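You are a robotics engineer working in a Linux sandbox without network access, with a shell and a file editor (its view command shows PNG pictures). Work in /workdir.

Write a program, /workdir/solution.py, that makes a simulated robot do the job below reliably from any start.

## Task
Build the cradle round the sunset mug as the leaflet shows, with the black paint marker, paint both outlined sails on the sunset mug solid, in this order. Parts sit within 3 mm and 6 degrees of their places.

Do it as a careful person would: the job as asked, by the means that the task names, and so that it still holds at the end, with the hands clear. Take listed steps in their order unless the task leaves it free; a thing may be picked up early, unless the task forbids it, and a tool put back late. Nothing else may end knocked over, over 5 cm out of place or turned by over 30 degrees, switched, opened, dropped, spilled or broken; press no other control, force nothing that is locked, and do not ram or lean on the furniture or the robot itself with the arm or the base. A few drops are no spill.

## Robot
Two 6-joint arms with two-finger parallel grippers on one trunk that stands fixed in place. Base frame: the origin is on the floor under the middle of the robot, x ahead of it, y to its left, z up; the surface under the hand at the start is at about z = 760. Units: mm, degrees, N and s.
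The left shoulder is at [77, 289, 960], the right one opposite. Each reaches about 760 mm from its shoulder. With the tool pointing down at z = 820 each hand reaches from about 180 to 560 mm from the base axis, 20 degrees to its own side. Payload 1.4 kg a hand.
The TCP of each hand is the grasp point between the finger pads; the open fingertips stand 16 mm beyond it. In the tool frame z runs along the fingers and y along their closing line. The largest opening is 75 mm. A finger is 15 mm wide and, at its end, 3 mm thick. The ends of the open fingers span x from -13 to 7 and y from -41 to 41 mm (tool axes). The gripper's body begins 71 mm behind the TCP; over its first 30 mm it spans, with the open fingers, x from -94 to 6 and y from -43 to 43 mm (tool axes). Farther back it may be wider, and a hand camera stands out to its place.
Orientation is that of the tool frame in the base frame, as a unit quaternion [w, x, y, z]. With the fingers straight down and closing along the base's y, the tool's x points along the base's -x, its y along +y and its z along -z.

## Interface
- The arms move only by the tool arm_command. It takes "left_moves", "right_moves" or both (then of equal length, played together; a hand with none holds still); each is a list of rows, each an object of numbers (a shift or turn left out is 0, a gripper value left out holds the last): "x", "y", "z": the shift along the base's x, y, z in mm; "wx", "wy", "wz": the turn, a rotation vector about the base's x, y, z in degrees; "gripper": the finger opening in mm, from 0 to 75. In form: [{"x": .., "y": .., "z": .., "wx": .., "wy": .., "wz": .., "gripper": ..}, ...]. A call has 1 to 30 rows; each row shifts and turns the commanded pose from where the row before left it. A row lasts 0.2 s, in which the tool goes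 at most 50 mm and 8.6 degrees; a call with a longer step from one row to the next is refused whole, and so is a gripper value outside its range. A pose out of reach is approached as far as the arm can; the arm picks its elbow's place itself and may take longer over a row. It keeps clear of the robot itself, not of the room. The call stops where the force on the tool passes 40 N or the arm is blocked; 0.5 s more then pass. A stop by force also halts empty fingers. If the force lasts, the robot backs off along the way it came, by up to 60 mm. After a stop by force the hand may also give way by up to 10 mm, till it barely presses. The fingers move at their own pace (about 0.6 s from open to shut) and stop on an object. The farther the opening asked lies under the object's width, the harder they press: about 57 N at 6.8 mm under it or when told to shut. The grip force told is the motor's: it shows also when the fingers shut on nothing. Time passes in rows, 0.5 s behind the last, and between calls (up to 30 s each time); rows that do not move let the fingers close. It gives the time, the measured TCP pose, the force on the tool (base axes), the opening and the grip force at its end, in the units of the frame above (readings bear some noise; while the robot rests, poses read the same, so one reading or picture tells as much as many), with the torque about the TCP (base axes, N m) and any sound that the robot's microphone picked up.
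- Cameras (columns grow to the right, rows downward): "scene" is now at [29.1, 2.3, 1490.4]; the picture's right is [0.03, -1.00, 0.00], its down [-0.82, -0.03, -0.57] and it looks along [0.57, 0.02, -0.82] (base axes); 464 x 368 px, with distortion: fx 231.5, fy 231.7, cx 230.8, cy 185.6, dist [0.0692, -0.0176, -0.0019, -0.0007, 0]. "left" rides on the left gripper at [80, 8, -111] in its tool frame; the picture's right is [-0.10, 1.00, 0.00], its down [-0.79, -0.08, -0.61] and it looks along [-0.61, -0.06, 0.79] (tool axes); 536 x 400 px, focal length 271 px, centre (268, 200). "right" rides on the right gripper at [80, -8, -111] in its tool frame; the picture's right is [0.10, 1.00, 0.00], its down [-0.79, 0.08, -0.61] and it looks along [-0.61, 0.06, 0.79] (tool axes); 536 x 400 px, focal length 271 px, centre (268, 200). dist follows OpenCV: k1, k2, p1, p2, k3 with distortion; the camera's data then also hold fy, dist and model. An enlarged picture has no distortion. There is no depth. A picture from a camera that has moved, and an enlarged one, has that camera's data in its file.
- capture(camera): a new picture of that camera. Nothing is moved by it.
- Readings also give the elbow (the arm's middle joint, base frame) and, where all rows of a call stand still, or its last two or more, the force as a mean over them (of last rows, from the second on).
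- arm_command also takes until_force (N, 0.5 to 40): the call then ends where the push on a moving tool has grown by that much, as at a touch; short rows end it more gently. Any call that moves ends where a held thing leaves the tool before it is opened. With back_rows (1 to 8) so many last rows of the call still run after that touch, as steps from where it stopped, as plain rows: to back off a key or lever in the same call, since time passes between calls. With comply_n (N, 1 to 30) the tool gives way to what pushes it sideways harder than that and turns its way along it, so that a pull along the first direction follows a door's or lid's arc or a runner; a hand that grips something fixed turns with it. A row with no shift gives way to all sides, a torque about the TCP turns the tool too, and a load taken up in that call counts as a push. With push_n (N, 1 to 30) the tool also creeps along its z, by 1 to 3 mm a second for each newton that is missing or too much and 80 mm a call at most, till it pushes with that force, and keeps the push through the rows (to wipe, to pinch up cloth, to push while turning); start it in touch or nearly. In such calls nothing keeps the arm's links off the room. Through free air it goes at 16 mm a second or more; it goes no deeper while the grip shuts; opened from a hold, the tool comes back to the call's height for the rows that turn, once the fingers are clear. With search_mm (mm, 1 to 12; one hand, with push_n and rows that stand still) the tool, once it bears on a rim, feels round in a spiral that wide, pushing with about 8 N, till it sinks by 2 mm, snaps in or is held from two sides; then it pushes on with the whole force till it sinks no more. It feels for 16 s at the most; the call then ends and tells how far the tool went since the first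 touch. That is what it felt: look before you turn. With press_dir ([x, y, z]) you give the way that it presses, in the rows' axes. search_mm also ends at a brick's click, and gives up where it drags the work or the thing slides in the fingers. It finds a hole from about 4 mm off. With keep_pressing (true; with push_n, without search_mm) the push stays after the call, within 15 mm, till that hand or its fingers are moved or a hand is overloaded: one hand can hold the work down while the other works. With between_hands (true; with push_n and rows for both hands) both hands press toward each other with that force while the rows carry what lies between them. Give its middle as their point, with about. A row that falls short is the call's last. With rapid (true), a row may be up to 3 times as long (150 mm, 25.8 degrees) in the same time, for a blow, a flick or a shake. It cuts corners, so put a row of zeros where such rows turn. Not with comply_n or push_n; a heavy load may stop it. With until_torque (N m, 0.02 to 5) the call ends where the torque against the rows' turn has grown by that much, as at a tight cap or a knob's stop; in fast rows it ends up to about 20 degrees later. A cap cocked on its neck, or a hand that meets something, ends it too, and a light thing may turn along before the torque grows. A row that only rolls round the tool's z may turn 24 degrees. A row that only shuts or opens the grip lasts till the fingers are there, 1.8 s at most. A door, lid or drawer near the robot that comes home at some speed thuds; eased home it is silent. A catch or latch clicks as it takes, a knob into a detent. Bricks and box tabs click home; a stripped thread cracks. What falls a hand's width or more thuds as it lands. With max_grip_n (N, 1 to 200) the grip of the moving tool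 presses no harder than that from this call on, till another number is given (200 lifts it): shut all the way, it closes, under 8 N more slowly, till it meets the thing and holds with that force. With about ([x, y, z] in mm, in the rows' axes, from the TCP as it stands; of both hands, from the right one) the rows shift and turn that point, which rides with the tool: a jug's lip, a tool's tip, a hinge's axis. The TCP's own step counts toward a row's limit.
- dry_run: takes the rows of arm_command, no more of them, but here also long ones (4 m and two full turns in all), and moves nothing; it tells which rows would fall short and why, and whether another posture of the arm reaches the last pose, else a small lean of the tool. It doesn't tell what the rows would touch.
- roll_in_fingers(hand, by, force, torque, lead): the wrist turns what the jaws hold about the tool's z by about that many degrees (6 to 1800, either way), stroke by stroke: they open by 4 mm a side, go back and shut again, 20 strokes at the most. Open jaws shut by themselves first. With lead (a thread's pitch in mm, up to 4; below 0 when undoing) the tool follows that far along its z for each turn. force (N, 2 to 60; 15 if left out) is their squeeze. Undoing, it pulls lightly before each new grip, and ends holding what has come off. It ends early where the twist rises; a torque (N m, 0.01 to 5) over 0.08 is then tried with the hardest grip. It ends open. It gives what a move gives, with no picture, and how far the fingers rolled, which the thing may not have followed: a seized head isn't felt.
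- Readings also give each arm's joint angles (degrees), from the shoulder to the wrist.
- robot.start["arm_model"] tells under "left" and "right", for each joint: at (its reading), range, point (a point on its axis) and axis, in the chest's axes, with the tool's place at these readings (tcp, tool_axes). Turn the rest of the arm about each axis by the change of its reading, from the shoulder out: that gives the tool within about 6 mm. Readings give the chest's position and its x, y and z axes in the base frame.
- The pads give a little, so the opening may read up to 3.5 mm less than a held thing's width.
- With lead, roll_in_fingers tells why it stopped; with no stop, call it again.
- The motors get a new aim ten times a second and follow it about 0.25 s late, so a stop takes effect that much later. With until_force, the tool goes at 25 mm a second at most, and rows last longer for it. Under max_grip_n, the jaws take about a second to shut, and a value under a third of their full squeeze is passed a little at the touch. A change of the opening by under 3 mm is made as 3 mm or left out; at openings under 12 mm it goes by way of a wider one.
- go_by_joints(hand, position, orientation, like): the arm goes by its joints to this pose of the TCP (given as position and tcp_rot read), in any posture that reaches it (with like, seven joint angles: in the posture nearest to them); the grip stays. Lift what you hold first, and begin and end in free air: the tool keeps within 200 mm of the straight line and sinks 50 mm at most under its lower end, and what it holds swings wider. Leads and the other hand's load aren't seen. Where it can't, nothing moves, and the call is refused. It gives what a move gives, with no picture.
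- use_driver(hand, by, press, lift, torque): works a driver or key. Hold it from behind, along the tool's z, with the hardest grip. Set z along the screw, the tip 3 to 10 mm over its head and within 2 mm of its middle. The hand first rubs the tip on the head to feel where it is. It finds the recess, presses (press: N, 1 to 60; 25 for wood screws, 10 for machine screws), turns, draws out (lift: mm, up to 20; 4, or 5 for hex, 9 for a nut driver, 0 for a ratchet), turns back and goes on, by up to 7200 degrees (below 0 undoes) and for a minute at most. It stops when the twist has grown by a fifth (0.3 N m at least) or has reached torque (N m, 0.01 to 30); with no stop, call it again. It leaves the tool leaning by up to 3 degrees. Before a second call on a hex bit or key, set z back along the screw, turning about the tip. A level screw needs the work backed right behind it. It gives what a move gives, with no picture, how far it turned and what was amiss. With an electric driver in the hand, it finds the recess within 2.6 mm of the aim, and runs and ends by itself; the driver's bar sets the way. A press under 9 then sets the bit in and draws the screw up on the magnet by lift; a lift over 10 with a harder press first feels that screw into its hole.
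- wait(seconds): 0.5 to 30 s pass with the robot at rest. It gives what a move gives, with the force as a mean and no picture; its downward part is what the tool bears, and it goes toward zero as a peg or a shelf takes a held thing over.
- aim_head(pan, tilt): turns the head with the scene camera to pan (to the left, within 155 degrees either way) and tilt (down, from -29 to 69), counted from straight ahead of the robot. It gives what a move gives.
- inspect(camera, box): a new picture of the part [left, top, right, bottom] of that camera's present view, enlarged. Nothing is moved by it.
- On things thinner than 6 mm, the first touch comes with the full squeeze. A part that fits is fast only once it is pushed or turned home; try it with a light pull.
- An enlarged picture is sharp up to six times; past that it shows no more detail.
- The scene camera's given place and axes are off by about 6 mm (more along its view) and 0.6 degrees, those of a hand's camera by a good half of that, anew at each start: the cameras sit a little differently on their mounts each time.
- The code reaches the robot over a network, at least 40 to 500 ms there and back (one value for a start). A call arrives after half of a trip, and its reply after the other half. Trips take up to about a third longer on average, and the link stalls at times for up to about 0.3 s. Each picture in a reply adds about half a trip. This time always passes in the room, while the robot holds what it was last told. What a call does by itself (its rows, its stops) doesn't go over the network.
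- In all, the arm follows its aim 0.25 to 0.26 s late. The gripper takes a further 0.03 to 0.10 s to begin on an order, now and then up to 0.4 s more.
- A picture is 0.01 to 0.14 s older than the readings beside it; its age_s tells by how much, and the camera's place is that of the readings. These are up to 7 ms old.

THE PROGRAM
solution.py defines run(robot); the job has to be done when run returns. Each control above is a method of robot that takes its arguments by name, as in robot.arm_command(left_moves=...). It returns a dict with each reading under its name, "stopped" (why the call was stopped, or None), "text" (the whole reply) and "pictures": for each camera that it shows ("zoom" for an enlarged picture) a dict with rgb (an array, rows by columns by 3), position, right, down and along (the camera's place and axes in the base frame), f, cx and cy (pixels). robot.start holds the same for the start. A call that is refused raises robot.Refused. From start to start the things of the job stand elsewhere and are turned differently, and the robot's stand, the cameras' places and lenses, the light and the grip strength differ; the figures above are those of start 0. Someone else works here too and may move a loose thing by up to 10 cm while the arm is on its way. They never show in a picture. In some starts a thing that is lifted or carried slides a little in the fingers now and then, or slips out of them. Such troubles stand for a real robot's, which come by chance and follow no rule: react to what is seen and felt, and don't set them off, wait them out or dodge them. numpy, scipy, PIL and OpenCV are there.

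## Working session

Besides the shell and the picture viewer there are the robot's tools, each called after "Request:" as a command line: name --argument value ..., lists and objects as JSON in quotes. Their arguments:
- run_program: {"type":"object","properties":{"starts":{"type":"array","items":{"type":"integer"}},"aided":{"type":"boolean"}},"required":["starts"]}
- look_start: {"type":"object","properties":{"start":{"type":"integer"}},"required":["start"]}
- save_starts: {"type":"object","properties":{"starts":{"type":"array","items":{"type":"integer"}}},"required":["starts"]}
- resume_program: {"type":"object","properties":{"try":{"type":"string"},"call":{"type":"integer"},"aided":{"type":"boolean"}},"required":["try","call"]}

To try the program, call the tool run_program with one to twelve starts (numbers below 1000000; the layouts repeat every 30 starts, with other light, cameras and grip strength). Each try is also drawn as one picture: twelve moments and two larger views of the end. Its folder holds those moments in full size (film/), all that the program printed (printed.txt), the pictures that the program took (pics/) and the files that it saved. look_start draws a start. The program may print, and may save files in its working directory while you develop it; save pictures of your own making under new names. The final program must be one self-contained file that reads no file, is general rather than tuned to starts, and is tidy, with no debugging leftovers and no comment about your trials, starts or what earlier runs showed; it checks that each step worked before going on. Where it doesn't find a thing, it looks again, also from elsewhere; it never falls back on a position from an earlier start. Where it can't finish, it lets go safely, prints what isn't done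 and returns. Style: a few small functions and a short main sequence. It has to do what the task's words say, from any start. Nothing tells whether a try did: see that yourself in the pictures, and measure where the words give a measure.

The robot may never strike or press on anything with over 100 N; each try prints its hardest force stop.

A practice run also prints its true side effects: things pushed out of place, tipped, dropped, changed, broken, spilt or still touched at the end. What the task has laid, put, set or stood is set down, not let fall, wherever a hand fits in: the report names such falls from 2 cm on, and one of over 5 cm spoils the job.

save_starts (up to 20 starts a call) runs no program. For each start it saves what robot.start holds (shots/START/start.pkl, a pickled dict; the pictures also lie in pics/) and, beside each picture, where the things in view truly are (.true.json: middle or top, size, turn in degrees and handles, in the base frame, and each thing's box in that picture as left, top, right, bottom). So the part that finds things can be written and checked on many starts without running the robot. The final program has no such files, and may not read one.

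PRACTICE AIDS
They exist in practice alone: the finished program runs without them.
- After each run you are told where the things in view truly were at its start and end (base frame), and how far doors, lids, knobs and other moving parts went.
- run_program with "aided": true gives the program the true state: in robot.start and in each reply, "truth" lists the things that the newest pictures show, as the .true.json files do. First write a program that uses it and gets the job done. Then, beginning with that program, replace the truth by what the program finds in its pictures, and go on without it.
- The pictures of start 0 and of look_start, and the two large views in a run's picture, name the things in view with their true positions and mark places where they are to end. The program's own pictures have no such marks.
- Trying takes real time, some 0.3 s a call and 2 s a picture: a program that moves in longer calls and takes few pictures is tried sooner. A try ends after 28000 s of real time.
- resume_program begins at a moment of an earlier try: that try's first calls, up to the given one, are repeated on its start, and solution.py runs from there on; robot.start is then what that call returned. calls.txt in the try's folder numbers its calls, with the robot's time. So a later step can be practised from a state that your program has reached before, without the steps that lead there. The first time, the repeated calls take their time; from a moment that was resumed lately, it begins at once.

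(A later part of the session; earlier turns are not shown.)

```bash
cd /workdir; cat src/s4_arm.py src/s5_bench.py src/s6_plan.py
```

```text
# ---------------------------------------------------------------- arms

LINKS = [((0, 0, 0), "z", 0), ((20, 0, 0), "y", 0), ((0, 0, 264), "y", -90), ((245, 0, 60), "y", 0),
         ((74, 0, 0), "z", 0), ((0, 0, 0), "x", 0)]
JOINT_LOW, JOINT_HIGH = np.array([(-110, -80, 30, -82, -68, -113), (110, 110, 168, 84, 68, 113)])
GIVE = np.degrees(1 / np.array([80e3, 80e3, 80e3, 10e3, 10e3, 10e3]))  # degrees per N mm
BACKLASH = np.array([.17, 0, 0, 0, 0, 0])
RUN_UP = np.array([.9, .7, .7, .7, 1.5, 1.5])
FINGER_POINTS, WRIST_POINTS = Shape([(FINGER, "black")]).skin(11), WRIST.skin(24)
Leg = namedtuple("Leg", "joints pace push", defaults=(25, np.zeros(3)))


def fingertips(opening):
    return np.array(list(product((-5.5, 6.5), (-opening / 2, opening / 2), [16])))


def hand_points(opening):
    finger = FINGER_POINTS + (0, opening / 2, 0)
    return np.vstack([finger, finger * (1, -1, 1), WRIST_POINTS])


def pointing(point, bearing, tilt=0, roll=0):
    """The tool at point, turned from straight down by tilt toward bearing."""
    return shift(point) @ turn("zyzy", bearing, -tilt, roll, 180)


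def kalman(doubt, H, noise, surprise):
    """The change of a state that a surprising measurement calls for; shrinks its covariance in place."""
    gain = doubt @ H.T @ inv(H @ doubt @ H.T + np.diag(np.square(noise)))
    doubt -= gain @ H @ doubt
    return gain @ surprise


def solve_joints(T, mount):
    x, y, z = (T[..., :3, k] for k in range(3))
    wrist = spot(T) - 166.3 * z - 44 * x - mount
    out = unit(wrist * (1, 1, 0))
    across = np.cross(Z, out)
    pitch = np.arctan2(-z[..., 2], (z * out).sum(-1))
    r, h = (wrist * out).sum(-1) - 20 - 74 * np.cos(pitch), wrist[..., 2] + 74 * np.sin(pitch)
    upper, lower, span = 264, np.hypot(245, 60), np.hypot(r, h)
    bend = np.arccos(np.clip((span ** 2 - upper ** 2 - lower ** 2) / (2 * upper * lower), -1, 1))
    shoulder = np.arctan2(r, h) - np.arctan2(lower * np.sin(bend), upper + lower * np.cos(bend))
    elbow = bend + np.arctan2(60, 245)
    return np.degrees(np.stack([np.arctan2(out[..., 1], out[..., 0]), shoulder, elbow, pitch - shoulder - elbow + np.pi / 2,
                                np.arcsin((z * across).sum(-1).clip(-1, 1)),
                                np.arctan2((x * across).sum(-1), (y * across).sum(-1))], -1))


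class Arm:
    """One soft arm. It learns how far its shoulder and joints are from their readings (offset, zero)."""

    def __init__(self, robot, side):
        self.robot, self.side = robot, side
        self.shoulder = np.array([60, 300 * SIDE[side], 960])
        self.offset = self.calibrated_offset = np.zeros(3)
        self.zero, self.held, self.picked_at, self.misses = np.zeros(6), None, None, []
        self.doubt = np.diag(np.square([8, 8, 4, .5, .6, .8, 2.5, 2.5, 2.5]))
        self.note(robot.start)
        self.friction, self.lean = np.array([.37, .55, .5, .35, .4, .4]), np.zeros(6)
        self.aim, self.drift = self.reading, np.zeros(6)
        self.unsure = np.diag(np.square([5, 5, 5, .6, .6, .6, .1, .2, .2, .15, .15, .15]))
        self.lens = robot.start["pictures"][side]
        self.camera = inv(self.reading) @ picture_view(self.lens).pose
        tips, _ = fit(fingers(self.opening + .5, FINGER[3:]), np.eye(4), picture_view(self.lens, self.camera), 6, (3, 3, 3, .1, .1, .1))
        self.camera = inv(tips) @ self.camera

    def note(self, reply):
        self.reading = shift(reply[self.side + "_position"])
        self.reading[:3, :3] = Rotation.from_quat(np.roll(reply[self.side + "_tcp_rot"], -1)).as_matrix()
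        self.opening, self.squeeze = reply[self.side + "_gripper_width"], reply[self.side + "_grip_force"]

    @property
    def pose(self):
        return self.pose_at(solve_joints(self.reading, self.shoulder) - BACKLASH * self.lean)

    def bearing(self, point):
        return np.degrees(np.arctan2(*(point - self.shoulder)[1::-1]))

    def joints(self, poses):
        return solve_joints(poses, self.shoulder + self.offset) - self.zero

    def chain(self, joints):
        """The reading at these joint angles, and each joint's place and axis."""
        T, places, axes = shift(self.shoulder), [], []
        for (link, axis, zero), angle in zip(LINKS, joints):
            T = T @ shift(link) @ turn(axis, angle + zero)
            places.append(spot(T))
            axes.append(T[:3, "xyz".index(axis)])
        return T @ shift(166.3, 0, -44) @ turn("y", 90), np.array(places), np.array(axes)

    def pose_at(self, joints):
        return shift(self.offset) @ self.chain(joints + self.zero)[0]

    def jacobian(self, joints, point):
        _, places, axes = self.chain(joints)
        return np.c_[np.radians(np.cross(axes, point - places)), axes].T

    def calibrate(self, seen, known):
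        """Updates offset and zero so that what the hand's camera has seen lies where it is known to be."""
        riding = inv(self.pose) @ seen
        H = np.c_[np.eye(6, 3), self.jacobian(self.joints(self.pose), spot(seen))]
        self.doubt += np.diag(np.square([1.5, 1.5, .8] + [.03] * 3 + [.1] * 3))
        self.zero = self.zero + kalman(self.doubt, H, [.1] * 3 + [.25] * 3, gap(known, seen))[3:]
        self.offset = self.calibrated_offset = self.offset + spot(known) - spot(self.pose @ riding)

    def strain(self, poses):
        """How awkward the poses are; infinite out of reach."""
        q = self.joints(poses)
        spare = np.minimum(q - JOINT_LOW, JOINT_HIGH - q)
        return np.where(spare.min(-1) > 0, np.exp(-spare.clip(0) / 8).sum(-1) + 3 * (1 + poses[..., 2, 2]), np.inf)

    def distrust(self, poses):
        """A cost for poses like those in which the fingers have missed before."""
        return sum(3 * (norm(spot(poses - T), axis=-1) < 20) * ((poses * T)[..., :3, :3].sum((-1, -2)) > 2.9) for T in self.misses)

    def steps(self, a, b, pace):
        apart = gap(self.chain(a)[0], self.chain(b)[0])
        return int(max(norm(apart[:3]), 6 * norm(apart[3:]), 6 * abs(a - b).max()) / pace) + 2

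    def rows_to(self, aim, **gripper):
        """Rows that take the command to aim. They are rounded as the robot rounds them, so that no error builds up."""
        step = gap(aim, self.aim)
        count = int(max(norm(step[:3]) / 49, norm(step[3:]) / 8.5)) + 1
        row = np.r_[np.round(step[:3] / count, 1), np.round(step[3:] / count, 2)]
        self.aim = nudge(self.aim, count * row)
        return [dict(zip(("x", "y", "z", "wx", "wy", "wz"), row.tolist()), **gripper)] * count

    def send(self, rows):
        for k in range(0, len(rows), 30):
            reply = self.robot.arm_command(**{self.side + "_moves": rows[k:k + 30]})
            self.note(reply)
            if reply["stopped"] or "short by" in reply["text"]:
                self.aim, self.drift = self.reading, np.zeros(6)
                raise Setback(f"the {self.side} arm {reply['stopped'] or 'fell short'}")

    def command_for(self, joints, push, laden):
        """The pose to ask for so that the arm gets to these joints against friction, its load and a push."""
        T, places, axes = self.chain(joints)
        torque = np.cross(spot(T) - places, push)
        if self.held and laden:
            torque += np.cross(spot(T @ self.held.pose) - places, self.held.kind.weight * Z)
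        aim = nudge(self.chain(joints + self.lean * self.friction + GIVE * (torque * axes).sum(1))[0], self.drift)
        return self.chain(solve_joints(aim, self.shoulder).clip(JOINT_LOW - 2, JOINT_HIGH + 2))[0]

    def follow(self, *legs, laden=True, **gripper):
        at, push, rows = self.joints(self.pose), np.zeros(3), []
        for leg in legs:
            start, more = at, []
            for share in np.sin(np.linspace(0, np.pi / 2, self.steps(start, leg.joints, leg.pace) + 1)[1:]) ** 2:
                last, at = at, start + share * (leg.joints - start)
                self.lean = np.clip(self.lean + (at - last) / .1, -1, 1)
                more += self.rows_to(self.command_for(at, push + min(1, 3 * share) * (leg.push - push), laden), **gripper)
            if len(rows) + len(more) > 30:
                self.send(rows)
                rows = []
            rows, push = rows + more, leg.push
        self.send(rows)

    def learn(self, wanted):
        """Updates drift and friction from where a move through free air came to rest."""
        H = np.c_[inv(self.jacobian(wanted, spot(self.reading))), np.diag(self.lean)]
        self.unsure += np.diag(np.square([.4, .4, .4, .04, .04, .04] + [.03] * 6))
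        change = kalman(self.unsure, H, [.08, .15, .2, .2, .15, .2], (wanted - self.joints(self.pose)).clip(-2, 2))
        self.drift, self.friction = self.drift + change[:6], (self.friction + change[6:]).clip(0, 1.5)

    def go(self, *poses, pace=8, **gripper):
        self.follow(*(Leg(self.joints(T), pace) for T in poses), **gripper)

    def press(self, pose, push):
        """Changes the command straight to one that pushes so at this pose."""
        self.send(self.rows_to(self.command_for(self.joints(pose), push, True)))

    def run_up(self, hover, goal):
        """Legs to goal by way of hover on which no joint turns back, so that friction acts alike each time."""
        a, b = self.joints(hover), self.joints(goal)
        return [Leg(a - RUN_UP * np.where(b - a < -.25, -1, 1) * np.where(abs(b - a) < .25, (1, 1, 1, 1, -1, 1), 1), 8), Leg(a, 6), Leg(b, 3)]

    def grip(self, opening):
        self.send([{"gripper": float(opening)}, {"x": 0}])

    def hiders(self):
        """What the hand itself puts into its camera's view."""
        return [Thing(fingers(self.opening), self.pose)]

    def look(self, points, margin):
        """A picture of these points with a margin round them, enlarged as far as that allows."""
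        camera = self.pose @ self.camera
        picture = enlarge(self.robot, self.side, self.lens, apply(inv(camera), points), margin)
        return picture_view(picture, camera, self.lens)


# ---------------------------------------------------------------- the table and what is on it

FLAT = (9, 9, .001, .001, .001, 9)


def table_map(views):
    """Joins enlarged pictures into one that looks straight down, with 1 mm pixels on the table."""
    eye = views[0].eye
    y, x = np.meshgrid(np.arange(600, -600, -1.), np.arange(840, 195, -1.))
    total, weight = np.zeros(x.shape + (3,)) + 1e-3, np.zeros(x.shape + (1,)) + 1e-3
    for view in views:
        uv = view.project(np.dstack([x, y, 0 * x + TABLE]))
        share = np.minimum(uv, np.array(view.image.shape[1::-1]) - 1 - uv).min(2, keepdims=True).clip(0, 30)
        total, weight = total + share * sample(view.image, uv), weight + share
    return View(total / weight, frame(-X, -Z, eye), eye[2] - TABLE, (600 - eye[1], 840 - eye[0]))


def possible_turns(kind):
    """The ways a kind can rest, or lean on something."""
    leans = [turn(axis, a) for axis in "xy" for a in range(20, 180, 20)] if kind in (REST, PAD) else []
    return [yaw @ T for T in kind.rests + leans for yaw in yaws(15 if kind.radius < 50 else 5)]


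class Bench:
    """Where things are, as the head camera sees them."""

    def __init__(self, robot):
        self.robot, self.view, self.clutter, self.decoys = robot, None, [], []
        self.things = [Thing(kind, shift(500, 0, TABLE), lost=True)
                       for kind in (BASE, BOARD, MUG, PEG, PEG, PEG, VEE, VEE, REST, PAD, MARKER)]

    def the(self, kind):
        return next(t for t in self.things if t.kind is kind)

    def but(self, *left_out):
        return [t for t in self.things if not t.lost and t not in left_out]

    def seats(self, kind):
        return [self.the(step.host).pose @ step.place for step in LEAFLET if step.kind is kind]

    def in_socket(self, thing):
        return thing.kind is PAD and norm(spot(thing.pose - self.the(BOARD).pose @ SOCKET)) < 12

    def obstacles(self, *left_out):
        return self.but(*left_out) + self.clutter + [Thing(PLATE, np.eye(4))]

    def survey(self):
        """Pictures the whole table anew and finds everything in it."""
        lens = self.robot.capture(camera="scene")["pictures"]["scene"]
        back = inv(picture_view(lens).pose)
        tiles = [apply(back, rect(325, 400, (x, y, TABLE))) for x in (355, 680) for y in (-400, 0, 400)]
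        self.take_stock(table_map([picture_view(enlarge(self.robot, "scene", lens, tile, 20)) for tile in tiles]))

    def take_stock(self, view):
        self.view = view
        for thing in sorted(self.things, key=lambda t: not t.lost):
            if thing.lost or not self.recheck(thing):
                thing.lost, thing.seat = True, None
                self.search(thing)
        if not self.clutter and len(self.but()) == len(self.things):
            self.find_clutter()

    def put(self, thing, pose):
        """Notes a new pose; what sits in the base goes with it."""
        for rider in self.things if thing.kind is BASE else ():
            if rider.seat:
                rider.pose = pose @ inv(thing.pose) @ rider.pose
        thing.pose, thing.lost = pose, False
        if self.in_socket(thing):
            thing.pose = self.the(BOARD).pose @ SOCKET

    def lose(self, thing):
        """Notes that a hand did not find a thing where it seemed to be."""
        thing.lost = True
        self.decoys.append((thing, spot(thing.pose)))

    def recheck(self, thing):
        """Whether a thing still lies about where it did; less is asked of the cradle, where one part hides another."""
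        pose, hits = fit(thing.kind, thing.pose, self.view, 5, FLAT, self.but(thing))
        if hits.mean() > .55 and not thing.seat:
            self.put(thing, pose)
        built = thing.seat or thing.kind is BASE and any(t.seat for t in self.things)
        hidden = len(hits) < .5 * len(shown_outline(thing.kind, pose, self.view.eye, 4.5, []))
        return hidden or hits.mean() > (.3 if built else .55)

    def rested(self, kind, T, ray):
        """The pose on this ray of the head camera at which the shape just touches what is under it."""
        for place in self.seats(kind):
            there = moved_to(T, self.view.eye + ray * (place[2, 3] - self.view.eye[2]) / ray[2])
            if norm(spot(there) - spot(place)) < 14 and norm(abs(T[2, :3]) - abs(place[2, :3])) < .25:
                return there
        slabs = [t for t in self.but() if t.kind in (BASE, BOARD) and kind.radius < 70]
        for height in range(24):
            level = TABLE + height - apply(T, kind.corners)[:, 2].min() + T[2, 3]
            T = moved_to(T, self.view.eye + ray * (level - self.view.eye[2]) / ray[2])
            inside = [(apply(inv(s.pose) @ T, kind.points), s.kind.solids[0].corners.max(0)) for s in slabs]
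            if not any((abs(p) < top - (3, 3, .4)).all(1).any() for p, top in inside):
                break
        return T

    def unlikely(self, thing, place):
        """Counts against places far from where a thing was or belongs, and those where a hand did not find it."""
        homes = [thing.pose] + [self.the(BOARD).pose @ SOCKET] * (thing.kind is PAD)
        return min(norm(place - spot(T)) for T in homes) / 1500 + sum(.15 for t, p in self.decoys if t is thing and norm(p - place) < 30)

    def likely_places(self, thing, others):
        """The middles of the patches that have about this thing's paints and size."""
        view, kind = self.view, thing.kind
        mask = sum(view.paint(p) * (1 - .6 * view.cover(others, p, 3)) for p in kind.paints if p != "white")
        mask = cv2.resize(mask, None, fx=.25, fy=.25, interpolation=cv2.INTER_AREA)
        size = np.median(kind.high - kind.low) / 10 + 1
        blobs = cv2.GaussianBlur(mask, (0, 0), size) - .7 * cv2.GaussianBlur(mask, (0, 0), 2 * size)
        v, u = np.nonzero((blobs == cv2.dilate(blobs, disc(int(size) + 1))) & (blobs > .04))
        places = view.on_level(np.c_[u, v] * 4 + 1.5, TABLE + 20)
        return places[np.argsort([self.unlikely(thing, p) for p in places] - blobs[v, u])[:6]]

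    def settle(self, thing, T, doubt=FLAT):
        """Fits a thing near this pose; the score is the share of its edges found, less if it cuts into another."""
        kind, others = thing.kind, self.but(thing)
        T, hits = max((fit(kind, T, self.view, slack + kind.radius / 12, doubt, others) for slack in (3, 9)), key=lambda f: f[1].mean())
        cuts = any(kind.distance(apply(inv(T) @ t.pose, t.kind.points)).min() < -4 for t in others if t.kind.radius < 50)
        return T, hits.mean() - .4 * cuts

    def search(self, thing):
        """Looks for a lost thing in all the ways it can rest."""
        kind, others, best = thing.kind, self.but(thing) + self.clutter, (.4, None)
        turns = np.array(possible_turns(kind) + self.seats(kind))
        for place in self.likely_places(thing, others):
            scores, rays = match_paints(kind, turns, self.view, place, .6 * kind.radius, others)
            scores -= .07 * (abs(turns[:, 2, :3]).max(1) < .99) + .2 * (kind.radius > 100) * (turns[:, :3, 0] @ thing.pose[:3, 0] < -.7)
            for k in best_distinct(kind, turns, scores - .31, 7):
                score = scores[k] - self.unlikely(thing, place)
                if score + .5 > best[0]:
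                    T, edges = self.settle(thing, self.rested(kind, turns[k], rays[k]))
                    best = max(best, (score + .5 * edges, T), key=lambda b: b[0])
        if best[1] is not None:
            self.put(thing, best[1])

    def find_clutter(self):
        """Everything else on the table, as prisms that widen upward, since things may overhang."""
        view = self.view
        shade = cv2.GaussianBlur((view.tones[2] * 100 + 200).clip(0, 200).astype(np.uint8), (0, 0), .8)
        mask = (cv2.Canny(shade, 14, 30, L2gradient=True) > 0) | (view.paint("white") < .5)
        mask = cv2.morphologyEx(mask * (1 - view.cover(self.things, grow=10)), cv2.MORPH_CLOSE, disc(11))
        ground = view.on_level(np.dstack(np.meshgrid(*map(range, mask.shape[::-1]))), TABLE)
        shadows = view.cover(self.things, grow=22)
        for height in (14, 58):
            foot = cv2.morphologyEx(mask & sample(mask, view.project(ground + .8 * height * Z)), cv2.MORPH_OPEN, disc(height // 4 + 1))
            for contour in cv2.findContours(foot, cv2.RETR_EXTERNAL, cv2.CHAIN_APPROX_SIMPLE)[0]:
                rim = cv2.approxPolyDP(cv2.convexHull(contour), 1, True)[:, 0]
                if len(rim) > 2 and not shadows[tuple(rim.mean(0).astype(int)[::-1])]:
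                    rim = view.on_level(rim, TABLE)
                    top = rim + height * (1.2 * Z + .42 * unit(rim - rim.mean(0)))
                    self.clutter.append(Thing(Shape([([rim, top], "any")]), np.eye(4)))


# ---------------------------------------------------------------- planning

Plan = namedtuple("Plan", "cost arm thing grip put final")
HOVER, SET_DOWN_COST = 14, 3
MARKER_PLACE, SPARE_PLACES = (330, -510), [(310, 0), (330, 300)]
WORK_REACH = 330
BASE_MARKS = np.vstack([rect(146, 170, 22 * Z), ring(80, 22 * Z, 4)])


def room(poses, points, obstacles, enough=30):
    """For each pose, how far each of its points is from the nearest obstacle."""
    placed = (points @ poses[:, :3, :3].transpose(0, 2, 1) + spot(poses)[:, None]).reshape(-1, 3)
    free = np.full(len(placed), float(enough))
    low, high = placed.min(0) - enough, placed.max(0) + enough
    for other in obstacles:
        if (other.corners.max(0) > low).all() and (other.corners.min(0) < high).all():
            free = np.minimum(free, other.kind.distance(apply(inv(other.pose), placed), enough))
    return free.reshape(len(poses), -1)


def heights(poses, points):
    return poses[:, 2, :3] @ points.T + poses[:, 2, 3:] - TABLE


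def tool_costs(arm, poses, openings, obstacles, thin=1):
    """Strain plus a cost for being cramped; infinite where the hand would hit something."""
    costs, openings = arm.strain(poses).ravel(), np.broadcast_to(openings, poses.shape[:-2]).ravel()
    flat = poses.reshape(-1, 4, 4)
    for opening in np.unique(openings):
        points = np.vstack([hand_points(min(opening, 75)), fingertips(opening - 12)])
        play = np.minimum(.03 * norm(points - (0, 0, 16), axis=1), 6)
        index = np.flatnonzero((costs < 4) & (openings == opening))
        for part in np.array_split(index, 1 + len(index) // 1500):
            free = (heights(flat[part], points) - play + np.where(points[:, 2] > 0, 8, 2)).min(1)
            free[heights(flat[part], fingertips(0)).min(1) < -2.5] = -1
            if (free > 0).any():
                around = (room(flat[part[free > 0]], points[::thin], obstacles, 20) - play[::thin]).min(1)
                free[free > 0] = np.minimum(free[free > 0] + 3, around)
            costs[part] += np.where(free > 0, 2.5 * np.exp(-free.clip(0) / 3), np.inf)
    return np.where(arm.strain(flat) < 4, costs, np.inf).reshape(poses.shape[:-2])


def grip_costs(arms, kind, tools, obstacles, way_out=35 * Z, thin=1):
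    """For each row of tool poses, one for each grip of a kind: their costs with the first arm, then with the next."""
    return np.hstack([tool_costs(arm, tools, kind.grips.width + 12, obstacles, thin) + kind.grips.cost / 2 +
                      arm.strain(shift(way_out) @ tools) / 9 + arm.distrust(tools) for arm in arms])


def blindness(cameras, mark, things):
    """For each pose of a hand's camera, whether it fails to see the mark."""
    q = np.einsum("nij,ni->nj", cameras[:, :3, :3], mark - spot(cameras))
    blind = (abs(q[:, :2]) > q[:, 2:] * (.95, .7)).any(1)
    for thing in things:
        blind |= thing.kind.hides(apply(inv(thing.pose), mark), apply(inv(thing.pose), spot(cameras)), 0)
    return blind


def seat_costs(arms, bench, thing, step):
    """The cost of seating a thing with each hold, and the pose it would then get. Only the last arm seats."""
    kind, base = thing.kind, bench.the(BASE)
    places = bench.the(step.host).pose @ step.place @ kind.twins
    tools = places[:, None] @ kind.grips.hold
    costs = grip_costs(arms[-1:], kind, tools, bench.obstacles(thing), base.pose[:3, :3] @ step.away + (step.depth + HOVER + 10) * Z)
    possible, others = np.isfinite(costs), bench.but(thing, base)
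    cameras = tools[possible] @ arms[-1].camera
    costs[possible] += blindness(cameras, spot(places[0]), others)
    for mark in apply(base.pose, BASE_MARKS):
        costs[possible] += .25 * blindness(cameras, mark, others + [Thing(kind, places[0])])
    costs = np.pad(costs, ((0, 0), (costs.shape[1], 0)), constant_values=np.inf)
    return 2 * costs.min(0), places[costs.argmin(0)]


def free_spot(bench, thing, liked):
    """A clear place on the table near the liked one."""
    spots = np.array([shift(x, y, TABLE + 5) for x in range(270, 520, 20) for y in range(-540, 460, 20)])
    free = room(spots, np.zeros((1, 3)), bench.obstacles(thing), 70 + thing.kind.radius)[:, 0]
    return spot(spots[np.argmax(free - .3 * norm(spot(spots)[:, :2] - liked, axis=1))]) - 5 * Z


def resting_poses(bench, thing):
    """Poses in which a thing can be set down."""
    kind = thing.kind
    places = [free_spot(bench, thing, liked) for liked in ([MARKER_PLACE] if kind is MARKER else SPARE_PLACES)]
    return np.array([shift(place - apply(rest, kind.corners)[:, 2].min() * Z) @ yaw @ rest
                     for place, rest, yaw in product(places, kind.rests, yaws(120 if kind is PEG else 30))])


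def plan_move(arms, bench, thing, final_costs, places, first=None, by_table=True, direct=True):
    """The first pick and put of the cheapest way to get a thing into a hold with a finite final cost."""
    kind, grips, obstacles = thing.kind, thing.kind.grips, bench.obstacles(thing)
    picks = grip_costs(arms, kind, (thing.pose @ kind.twins)[:, None] @ grips.pick, obstacles)
    picks += np.repeat([0 if first in (None, arm) else SET_DOWN_COST for arm in arms], len(grips.pick))
    onward, final = final_costs, np.full(len(final_costs), direct)
    if by_table and not (direct and (picks + final_costs).min() < SET_DOWN_COST + final_costs.min() + 1):
        rests = resting_poses(bench, thing)[:, None] @ kind.twins
        puts, repicks = (np.array([grip_costs(arms, kind, poses[:, None] @ tools, obstacles, thin=4) for poses in rests])
                         for tools in (grips.hold, grips.pick))
        for _ in range(4):
            by_rest = puts.min(1) + SET_DOWN_COST + (repicks.min(1) + onward).min(1, keepdims=True)
            onward = np.minimum(final_costs, by_rest.min(0))
        final &= final_costs <= onward
        onward, rest = np.where(final, final_costs, by_rest.min(0)), by_rest.argmin(0)
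        places = np.where(final[:, None, None], places, rests[rest, puts.argmin(1)[rest, range(len(rest))]])
    twin, hold = np.unravel_index((picks + onward).argmin(), picks.shape)
    hand, k = divmod(hold, len(grips.pick))
    grip = Grip(kind.twins[twin] @ grips.pick[k], kind.twins[twin] @ grips.hold[k], grips.width[k], grips.cost[k])
    return Plan(picks[twin, hold] + onward[hold], arms[hand], thing, grip, places[hold] @ inv(kind.twins[twin]), final[hold])


def raised(arm, joints, height):
    """Joint angles that put the tool higher: straight up where the arm can, else by its shoulder."""
    higher = shift(height * Z) @ arm.pose_at(joints)
    if np.isfinite(arm.strain(higher)):
        return arm.joints(higher)
    return joints - (0, np.degrees(height / norm(spot(higher) - arm.shoulder)), 0, 0, 0, 0)


def spare_room(arm, route, points, obstacles):
    """By how much a route keeps more than a safe distance; near its ends it need not beat them."""
    poses = np.array([arm.pose_at(q) for a, b in zip(route, route[1:]) for q in np.linspace(a, b, arm.steps(a, b, 14))])
    free = np.minimum(room(poses, points, obstacles, 20), heights(poses, points)).min(1)
    wanted = [free[end] - 1 + .12 * norm(spot(poses) - spot(poses[end]), axis=1) - 2 for end in (0, -1)]
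    return (free - np.minimum(14, np.minimum(*wanted))).min()


def travel(arm, bench, goal, least_room=-6, **gripper):
    """Goes to a pose on the lowest route that is clear of everything."""
    start, end = arm.joints(arm.pose), arm.joints(goal)
    points = hand_points(max(arm.opening, gripper.get("gripper", 0)))
    if arm.held:
        points = np.vstack([points, apply(arm.held.pose, arm.held.kind.points)])
    best = (least_room, None)
    for up, down in sorted(product((0, 25, 55, 90, 130, 170), repeat=2), key=lambda lifts: sum(lifts) + max(lifts)):
        route = [start] + [raised(arm, q, lift) for q, lift in ((start, up), (end, down)) if lift] + [end]
        best = max(best, (spare_room(arm, route, points, bench.obstacles()), route), key=lambda b: b[0])
        if best[0] > 0:
            break
    if best[1] is None:
        raise Setback(f"no clear way for the {arm.side} hand")
    arm.follow(*(Leg(q, 18 if arm.held else 28) for q in best[1][1:]), **gripper)
    arm.learn(end)


def work_place(arm, bearing):
    """A pose of the base in which the arm reaches all seats: the mug will lie across its reach."""
    return shift(*arm.shoulder[:2], TABLE) @ turn("z", bearing) @ shift(WORK_REACH * X) @ turn("z", 90)


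def drag_route(arm, bench, tool, turning):
    """Poses through which the base turns into a clear work place, or the end of one stroke toward it."""
    base, obstacles = bench.the(BASE), bench.obstacles(bench.the(BASE))
    points = np.vstack([BASE.points, apply(tool, hand_points(10)[::4])])
    bearings = np.arange(-20, 21, 2)
    ends = np.array([work_place(arm, b) for b in bearings])
    end = ends[np.argmax(room(ends, points, obstacles, 60).min(1) - abs(bearings))]
    end, best = end if turning else moved_to(base.pose, spot(end) + 30 * X), (0, None)
    for aside in range(-60, 61, 15):
        via = shift(aside * Y) @ between(base.pose, end, 2)[0]
        poses = np.array(between(base.pose, via, 14) + between(via, end, 14))
        if np.isfinite(arm.strain(poses @ tool)).all():
            free = room(poses, points, obstacles, 45).min(1)
            stroke = poses[abs(norm(spot(poses) - spot(base.pose), axis=1) - 70).argmin()]
            best = max(best, (free.min() + free.mean() / 3 - abs(aside) / 20, [via, end] if turning else [stroke]), key=lambda b: b[0])
    if best[1] is None:
        raise Setback("no clear way for the cradle base")
    return best[1]
```

```bash
cd /workdir; cat src/s7_skills.py src/s9_main.py
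```

```text
# ---------------------------------------------------------------- looking with a hand

def park(arm, bench):
    """Takes a hand out of the head camera's view, and the other's way."""
    pose = pointing((200, 560 * SIDE[arm.side], 1000), 60 * SIDE[arm.side], 10)
    if norm(gap(arm.pose, pose)) > 40:
        travel(arm, bench, pose, least_room=-20)


def view_from_above(arm, bench, thing, marks=()):
    """Takes the open hand to where its camera sees the thing best, and the marks if it can."""
    target, size = spot(thing.pose), thing.kind.radius
    poses = np.array([pointing(target, arm.bearing(target), tilt, roll) @ shift(.15 * size + .6 * far, 0, -75 - size - far)
                      for tilt, roll, far in product((0, 12, 25, 37, 50), (0, -40, 40, -80, 80), (0, 60, 150))])
    costs = tool_costs(arm, poses, 75, bench.obstacles()) + norm(spot(poses) - target, axis=1) / 80
    costs += sum(.3 * blindness(poses @ arm.camera, mark, bench.but(bench.the(BASE))) for mark in marks) ** 2
    shown = np.array([len(shown_outline(thing.kind, thing.pose, spot(T @ arm.camera), 3, bench.but(thing))) for T in poses])
    if not np.isfinite(costs).any():
        raise Setback(f"the {thing.kind.name} is out of the {arm.side} hand's reach")
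    travel(arm, bench, poses[np.argmin(costs - 3 * shown / (shown.max() + 1))], gripper=75)


def anchor(arm, thing, seen):
    """Makes arm and thing agree. The hand sees better how a small thing is turned, the head the base."""
    if thing.kind is BASE:
        arm.calibrate(seen, thing.pose)
    else:
        arm.offset = arm.offset + spot(thing.pose) - spot(seen)
        thing.pose = moved_to(seen, spot(thing.pose))


def examine(arm, bench, thing):
    """Finds just how a thing lies, from the hand's picture and the head's together."""
    kind, others = thing.kind, bench.but(thing)
    turns = np.array([turn("z", a) @ thing.pose for a in range(-9, 10, 3)] + possible_turns(kind) * (kind not in (BASE, MUG)))
    arm.offset = arm.calibrated_offset
    view_from_above(arm, bench, thing)
    if bench.in_socket(thing):
        return sight(arm, bench, thing)
    near = arm.look(thing.corners, 40 if kind is BASE else 30)
    #D _Dev.view = near; SNAP('e', (arm, thing))
    far_scores, far_rays = match_paints(kind, turns, bench.view, spot(thing.pose), 15, others)
    near_scores, near_rays = match_paints(kind, turns, near, spot(thing.pose), 16 + kind.radius / 4, others)
    found = []
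    for k in best_distinct(kind, turns, (far_scores + near_scores) * (near_scores > .3), 8):
        T = bench.rested(kind, turns[k], far_rays[k])
        seen = moved_to(T, near.eye + near_rays[k] * norm(spot(T) - near.eye))
        tilt = 4 if kind.radius < 50 else 2
        share, seen = best_fit(kind, seen, near, (3, 3, 4, tilt, tilt, 5), others + arm.hiders(), tries=15)
        T, far_score = bench.settle(thing, moved_to(seen, spot(T)), (9, 9, .01, .5, .5, 1))
        paints = sum(match_paints(kind, [P], view, spot(P), 1, others)[0][0] for P, view in ((seen, near), (T, bench.view)))
        if share > .48:
            found.append((paints + share + .5 * far_score, T, seen))
    if not found:
        bench.lose(thing)
        raise Setback(f"the {kind.name} is not where it was")
    _, T, seen = max(found, key=lambda f: f[0])
    if kind is not BASE:
        ray = unit(spot(T) - bench.view.eye)
        T = bench.rested(kind, T, ray)
        rise = seen[2, 3] - T[2, 3]
        thing.pose = shift(ray * rise / ray[2] * (rise > 8)) @ T
    anchor(arm, thing, seen)


def refit(arm, bench, thing, doubt, axes=None):
    """The pose at which a new picture from the hand shows a thing that is about where it is thought to be."""
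    others = bench.but(thing) + arm.hiders()
    if arm.held and arm.held.kind is not thing.kind:
        others.append(Thing(arm.held.kind, arm.pose @ arm.held.pose))
    share, pose = best_fit(thing.kind, thing.pose, arm.look(thing.corners, 14), doubt, others, axes)
    if share < .42:
        raise Setback(f"the {thing.kind.name} is not seen where it should be")
    return pose


def sight(arm, bench, thing):
    """Sets the arm right by a thing; by the board if that is the pad, which hardly shows against its socket."""
    if bench.in_socket(thing):
        seen = refit(arm, bench, bench.the(BOARD), (6, 6, 4, 1, 1, 1), thing.pose) @ SOCKET
    else:
        tilt, yaw = (.6, 1) if thing.kind is BASE else (1, 3) if thing.kind in (PEG, MARKER, MUG) else (2, 3)
        seen = refit(arm, bench, thing, (3, 3, 2, tilt, tilt, yaw))
    anchor(arm, thing, seen)


def gauge(arm, bench):
    """Measures how the held thing sits between the fingers, unless something hides it."""
    held = Thing(arm.held.kind, arm.pose @ arm.held.pose)
    if not blindness((arm.pose @ arm.camera)[None], spot(held.pose), bench.but())[0]:
        doubt = (4, 1.5, 3, 7, 7, 7) if held.kind is MUG else (3, .5, 3, 1, 6, 1)
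        arm.held.pose = inv(arm.pose) @ refit(arm, bench, held, doubt, arm.pose)


# ---------------------------------------------------------------- picking and placing

def over_table(tool, opening):
    """The tool drawn back along its fingers till their tips clear the table."""
    return tool @ shift(0, 0, max(0, .5 - heights(tool[None], fingertips(opening + 4)).min()) / tool[2, 2])


def grasp(arm, bench, thing, tool, width):
    """Closes the fingers on a thing; tool is the hand's pose in the thing's frame."""
    opening = min(width + 16, 75)
    back = shift(12 * Z - 16 * (thing.pose @ tool)[:3, 2])
    arm.grip(opening)
    travel(arm, bench, back @ thing.pose @ tool)
    sight(arm, bench, thing)
    goal, trim = over_table(thing.pose @ tool, opening), np.zeros(3)
    on_table = over_table(shift(-2 * Z) @ goal, opening)[2, 3] > goal[2, 3] - 1.9
    for _ in range(4):
        arm.follow(*arm.run_up(shift(trim) @ back @ goal, shift(trim) @ goal))
        miss = spot(arm.pose) - spot(goal)
        #D LOG('   miss', miss, 'over', goal[2, 3] - (thing.pose @ tool)[2, 3], 'F', _Dev.last[arm.side + '_wrist_force'])
        error = norm(miss * (1, 1, .45 if on_table else .7))
        if not 2 < error < 8:
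            break
        trim = np.maximum(trim - .8 * miss.clip(-3, 3), (-9, -9, -3))
    if error < 4:
        if on_table:
            arm.grip(width + 4)
            arm.follow(Leg(arm.joints(shift(-2 * Z) @ over_table(thing.pose @ tool, width + 4)), 3, -1.5 * Z))
        with suppress(Setback):  # the jolt of closing on a heavy thing may stop the call
            arm.grip(0)
    if not width - 4.5 < arm.opening < width + 3.5:
        arm.misses.append(goal)
        if arm.opening < 3:
            bench.lose(thing)
        let_go(arm)
        raise Setback(f"the fingers missed the {thing.kind.name}")


def pick(arm, bench, thing, grip):
    grasp(arm, bench, thing, grip.pick, grip.width)
    felt = inv(arm.pose) @ thing.pose @ grip.pick
    arm.held, thing.lost, thing.seat = Thing(thing.kind, shift(spot(felt) * (1, 0, 1)) @ inv(grip.hold)), True, None
    arm.picked_at = arm.pose
    arm.go(shift(32 * Z) @ arm.pose, pace=4)
    gauge(arm, bench)


def let_go(arm, away=np.zeros(3)):
    """Eases off, opens a little and draws back."""
    arm.lean *= 0
    arm.follow(Leg(arm.joints(arm.pose)), laden=False)
    arm.held = None
    arm.grip(min(arm.opening + 12, 75))
    clear = shift(12 * Z - 14 * arm.pose[:3, 2] + .2 * away) @ arm.pose
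    arm.go(clear, shift(12 * Z + .8 * away) @ clear, pace=5)


def set_down(arm, bench, thing, tool):
    travel(arm, bench, shift(20 * Z) @ tool)
    arm.follow(Leg(arm.joints(tool), 3), Leg(arm.joints(shift(-3 * Z) @ tool), 3, -(1 + thing.kind.weight / 2) * Z))
    thing.pose = arm.pose @ arm.held.pose
    let_go(arm)


def carry_to(arm, bench, thing, place):
    """Sets the held thing down on the table at this pose."""
    travel(arm, bench, shift(22 * Z) @ place @ inv(arm.held.pose))
    gauge(arm, bench)
    set_down(arm, bench, thing, nearest_twin(thing.kind, place, arm.pose @ arm.held.pose) @ inv(arm.held.pose))


def nearest_twin(kind, place, pose):
    """Of the poses that look like place, the one turned least from pose."""
    twins = kind.twins if kind not in (PEG, MARKER) else np.array([T @ yaw for T in kind.twins[[0, -1]] for yaw in yaws(1)])
    return place @ twins[((place @ twins)[:, :3, :3] * pose[:3, :3]).sum((1, 2)).argmax()]


def aim_at_seat(arm, bench, step):
    """Looks at the base and at what takes the part, and gives the part's place."""
    sight(arm, bench, bench.the(BASE))
    host = bench.the(step.host)
    if host.kind is not BASE:
        host.pose = bench.seats(host.kind)[0]
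        host.pose = refit(arm, bench, host, (.8, .8, .2, .6, .6, 1))
    return host.pose @ step.place


def insert(arm, bench, step, away):
    """Lands the held part lightly, sees how far off it is and tries again, till it sinks into its seat."""
    trim, depth = np.zeros(6), step.depth
    place = aim_at_seat(arm, bench, step)
    gauge(arm, bench)
    for attempt in range(16):
        place = nearest_twin(step.kind, place, arm.pose @ arm.held.pose)
        asked, held = shift(ring(.15 * attempt, 0, 16)[7 * attempt % 16] * (attempt > 3)) @ place, arm.held.pose
        over = shift((depth + 1) * Z) @ nudge(asked, trim) @ inv(held)
        landing = arm.joints(shift(-4 * Z) @ over)
        arm.follow(*arm.run_up(shift(away / 4 + (HOVER - 4) * Z) @ over, over), Leg(landing, 3), Leg(landing, 3, -1.5 * Z))
        trim -= .8 * gap(arm.pose @ held, asked).clip(-4, 4) * (1, 1, 0, 0, 0, 1)
        seen = aim_at_seat(arm, bench, step)
        gauge(arm, bench)
        off = gap(arm.pose @ arm.held.pose, nearest_twin(step.kind, seen, place))
        #D LOG('  insert', attempt, 'off', off, 'trim', trim)
        if off[2] < depth - 3.5 and norm(off[:2]) < 4 if depth else abs(off[:3] @ place[:3, 2]) < .5 + .2 * attempt:
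            return arm.follow(Leg(arm.joints(shift(-(max(off[2], 0) + 1) * Z) @ arm.pose), 2, -3 * Z))
        place = seen
    raise Setback(f"the {step.kind.name} does not go into its seat")


def check_seat(arm, bench, thing, step):
    """Looks at how a part sits."""
    arm.offset = arm.calibrated_offset
    view_from_above(arm, bench, thing, apply(bench.the(BASE).pose, BASE_MARKS))
    place = aim_at_seat(arm, bench, step)
    thing.pose, thing.seat = nearest_twin(thing.kind, place, thing.pose), None
    thing.pose = refit(arm, bench, thing, (2, 2, 1, 3, 3, 3))
    off = gap(thing.pose, nearest_twin(thing.kind, place, thing.pose))
    #D LOG('  sits', off)
    if norm(off[:3]) > step.play or norm(off[3:]) > 5.5:
        raise Setback(f"the {thing.kind.name} does not sit right")
    thing.seat = step


def seat(arm, bench, thing, step, place):
    """Puts the held part into its seat and lets go."""
    away, arm.offset = bench.the(BASE).pose[:3, :3] @ step.away, arm.calibrated_offset
    travel(arm, bench, shift(away + (step.depth + HOVER + 4) * Z) @ place @ inv(arm.held.pose))
    insert(arm, bench, step, away)
    thing.pose, thing.lost = arm.pose @ arm.held.pose, False
    let_go(arm, away * (1, 1, 0))
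    check_seat(arm, bench, thing, step)


def mug_shift(bench):
    """How far the mug lies from its place, along its axis."""
    return (inv(bench.the(BASE).pose) @ bench.the(MUG).pose)[0, 3]


def push_mug(arm, bench, side):
    """Pushes low on one end of the mug with shut fingers, harder and harder till it has slid to its place."""
    base, mug = bench.the(BASE), bench.the(MUG)
    way = -side * base.pose[:3, 0]
    touch = base.pose @ shift(mug_shift(bench) + 57 * side, 7, 57) @ frame(side * Y, -Z) @ turn("y", 12)
    arm.grip(0)
    travel(arm, bench, shift(30 * Z - 22 * way) @ touch)
    arm.go(shift(-12 * way) @ touch, touch, pace=3)
    force = 1
    while force < 7 and side * mug_shift(bench) > .4:
        force += np.clip(.12 * side * mug_shift(bench), .15, .4)
        arm.press(touch, force * way)
        sight(arm, bench, base)
        mug.pose = refit(arm, bench, mug, (2, 2, .3, .5, .5, .5))
        #D LOG('  push', force, mug_shift(bench), gap(arm.pose, touch))
    arm.go(shift(-12 * way) @ touch, shift(30 * Z - 22 * way) @ touch, pace=4)


def centre_mug(arm, bench):
    """Sees to it that the mug leaves room for the end pegs that are still missing."""
    mug = bench.the(MUG)
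    for _ in range(4):
        check_seat(arm, bench, mug, mug.seat)
        side = np.sign(mug_shift(bench))
        if abs(mug_shift(bench)) < 1.1 or any(t.seat and side * t.seat.away[0] > 0 for t in bench.things):
            return
        push_mug(arm, bench, side)


def take(arms, bench, thing, plan_for):
    """Looks closely at a thing and picks it up; sets it down again unless the hold is final. Gives the plan."""
    arm, plan = None, plan_for(thing)
    for _ in range(2):
        if plan.arm is not arm:
            arm = plan.arm
            park(arms[arm is arms[0]], bench)
            examine(arm, bench, thing)
            plan = plan_for(thing, first=arm)
    if plan.arm is not arm or not np.isfinite(plan.cost):
        raise Setback(f"no way to take hold of the {thing.kind.name}")
    #D LOG('PICK', _nm(thing), arm.side, 'cost', plan.cost, 'w', plan.grip.width, 'gc', plan.grip.cost, 'final', plan.final, spot(thing.pose), 'tilt', np.degrees(np.arccos(-(thing.pose @ plan.grip.pick)[2, 2])), 'at', spot(plan.grip.pick).round(), 'q', arm.joints(thing.pose @ plan.grip.pick).round(), 'put', spot(plan.put))
    pick(arm, bench, thing, plan.grip)
    if not plan.final:
        carry_to(arm, bench, thing, plan.put)
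    return plan


def put_aside(arm, bench):
    """Sets down what the hand holds: at a clear place if it can, else where it came from."""
    thing = next(t for t in bench.things if t.kind is arm.held.kind and t.lost)
    places = np.vstack(resting_poses(bench, thing)[:, None] @ thing.kind.twins)
    costs = tool_costs(arm, shift(2 * Z) @ places @ inv(arm.held.pose), arm.opening + 12, bench.obstacles())
    if np.isfinite(costs).any():
        with suppress(Setback):
            gauge(arm, bench)
            carry_to(arm, bench, thing, places[costs.argmin()])
    if arm.held:
        set_down(arm, bench, thing, arm.picked_at)


def in_sight(bench, kind):
    things = [t for t in bench.but() if t.kind is kind and not t.seat]
    if not things or bench.the(BASE).lost:
        raise Setback(f"no {(BASE if things else kind).name} in sight")
    return things


def add_part(arms, bench):
    """Makes one move toward the leaflet's next step; tells whether the cradle was complete."""
    step = next((s for s in LEAFLET if not any(t.seat is s for t in bench.things)), None)
    if step is None:
        return True
    for thing in in_sight(bench, step.kind):
        if norm(spot(thing.pose) - spot(bench.the(step.host).pose @ step.place)) < 2 * step.play:
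            with suppress(Setback):
                return check_seat(arms[1], bench, thing, step)
    if step.away[0]:
        centre_mug(arms[1], bench)

    def plan_for(thing, **options):
        return plan_move(arms, bench, thing, *seat_costs(arms, bench, thing, step), **options)

    def bother(thing):
        return min(plan_for(thing, by_table=False).cost, 30) + norm(spot(thing.pose) - spot(bench.the(BASE).pose)) / 25

    plan = take(arms, bench, min(in_sight(bench, step.kind), key=bother), plan_for)
    if plan.final:
        seat(plan.arm, bench, plan.thing, step, plan.put)


def drag(arm, base, route):
    tool, force = inv(base.pose) @ arm.pose, np.zeros(3)
    for goal in route:
        for _ in range(4):
            way = between(base.pose, goal, int(norm(gap(goal, base.pose)) / 110) + 1)
            arm.follow(*(Leg(arm.joints(T @ tool), 12, force) for T in way))
            base.pose = arm.pose @ inv(tool)
            short = (spot(goal @ tool) - spot(arm.pose)) * (1, 1, 0)
            #D LOG('  drag', short, force, gap(base.pose, goal), arm.opening)
            if norm(short) < 14:
                break
            force = (force + .12 * short).clip(-8, 8)
    let_go(arm)
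    base.pose = shift(*spot(base.pose)[:2], TABLE) @ turn("z", gap(base.pose, np.eye(4))[5])


def fetch_base(arms, bench):
    """Draws the base near by its edge, or turns it to the work place by its middle; tells whether it was there."""
    arm, base = arms[1], in_sight(bench, BASE)[0]
    place = work_place(arm, np.clip(arm.bearing(spot(base.pose)), -25, 25))
    off = gap(base.pose, place)
    if norm(off[:2]) < 25 and abs(off[5]) < 8 or any(t.seat for t in bench.things):
        return True
    examine(arm, bench, base)
    near = norm(off[:2]) < 130
    tools = np.array([base.pose, place][:1 + near])[:, None] @ BASE.grips.pick
    k = np.where((BASE.grips.width > 20) == near, grip_costs([arm], BASE, tools, bench.obstacles(base), 45 * Z).sum(0), np.inf).argmin()
    route = drag_route(arm, bench, BASE.grips.pick[k], near)
    grasp(arm, bench, base, BASE.grips.pick[k], BASE.grips.width[k])
    drag(arm, base, route)


def take_marker(arms, bench, direct):
    """Moves toward holding the marker nib first, in view of the hand's camera; tells whether it is so held."""
    nib = inv(MARKER.grips.hold)[:, :3, 2]
    costs = np.where((nib[:, 0] > 0) & (nib[:, 2] > .4), 20 * abs(nib[:, 2] - .5), np.inf)

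    def plan_for(thing, **options):
        return plan_move(arms[1:], bench, thing, costs, MARKER.grips.hold, direct=direct, **options)

    return take(arms, bench, in_sight(bench, MARKER)[0], plan_for).final


# ---------------------------------------------------------------- the job

def clear_hands(arms, bench):
    for arm in arms:
        if arm.held and arm.opening > 3:
            put_aside(arm, bench)
        elif arm.held or arm.squeeze > 5:
            let_go(arm)
        park(arm, bench)


def persist(arms, bench, stages, moves):
    """Looks at the table and makes a move in the first stage that is not done, till all are."""
    trouble = "it took too many moves"
    for _ in range(moves):
        try:
            clear_hands(arms, bench)
            bench.survey()
            if all(stage(arms, bench) for stage in stages):
                return
        except Setback as setback:
            trouble = setback
            print("Trying again:", setback)
    raise Setback(trouble)


def calibrate(arms, bench):
    for arm in arms:
        if not arm.zero.any():
            examine(arm, bench, in_sight(bench, BASE)[0])
            park(arm, bench)
    return True


def ready_marker(arms, bench):
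    """Lays the marker out of the base's way, turned so that it can be taken nib first later."""
    if norm(spot(in_sight(bench, MARKER)[0].pose)[:2] - MARKER_PLACE) < 80:
        return True
    take_marker(arms, bench, False)


def run(robot):
    arms, bench = [Arm(robot, side) for side in SIDE], Bench(robot)
    robot.aim_head(pan=0, tilt=60)
    undone = "the cradle is not complete and the sails are not painted"
    try:
        persist(arms, bench, (calibrate, ready_marker, fetch_base, add_part), 45)
        undone = "the sails are not painted solid"
        persist(arms, bench, (add_part, Sails().paint), 15)
        print("The cradle is built and both sails are painted solid.")
    except (Setback, robot.Refused) as trouble:
        with suppress(Setback, robot.Refused):
            clear_hands(arms, bench)
        print(f"Not done: {undone} ({trouble}).")
```

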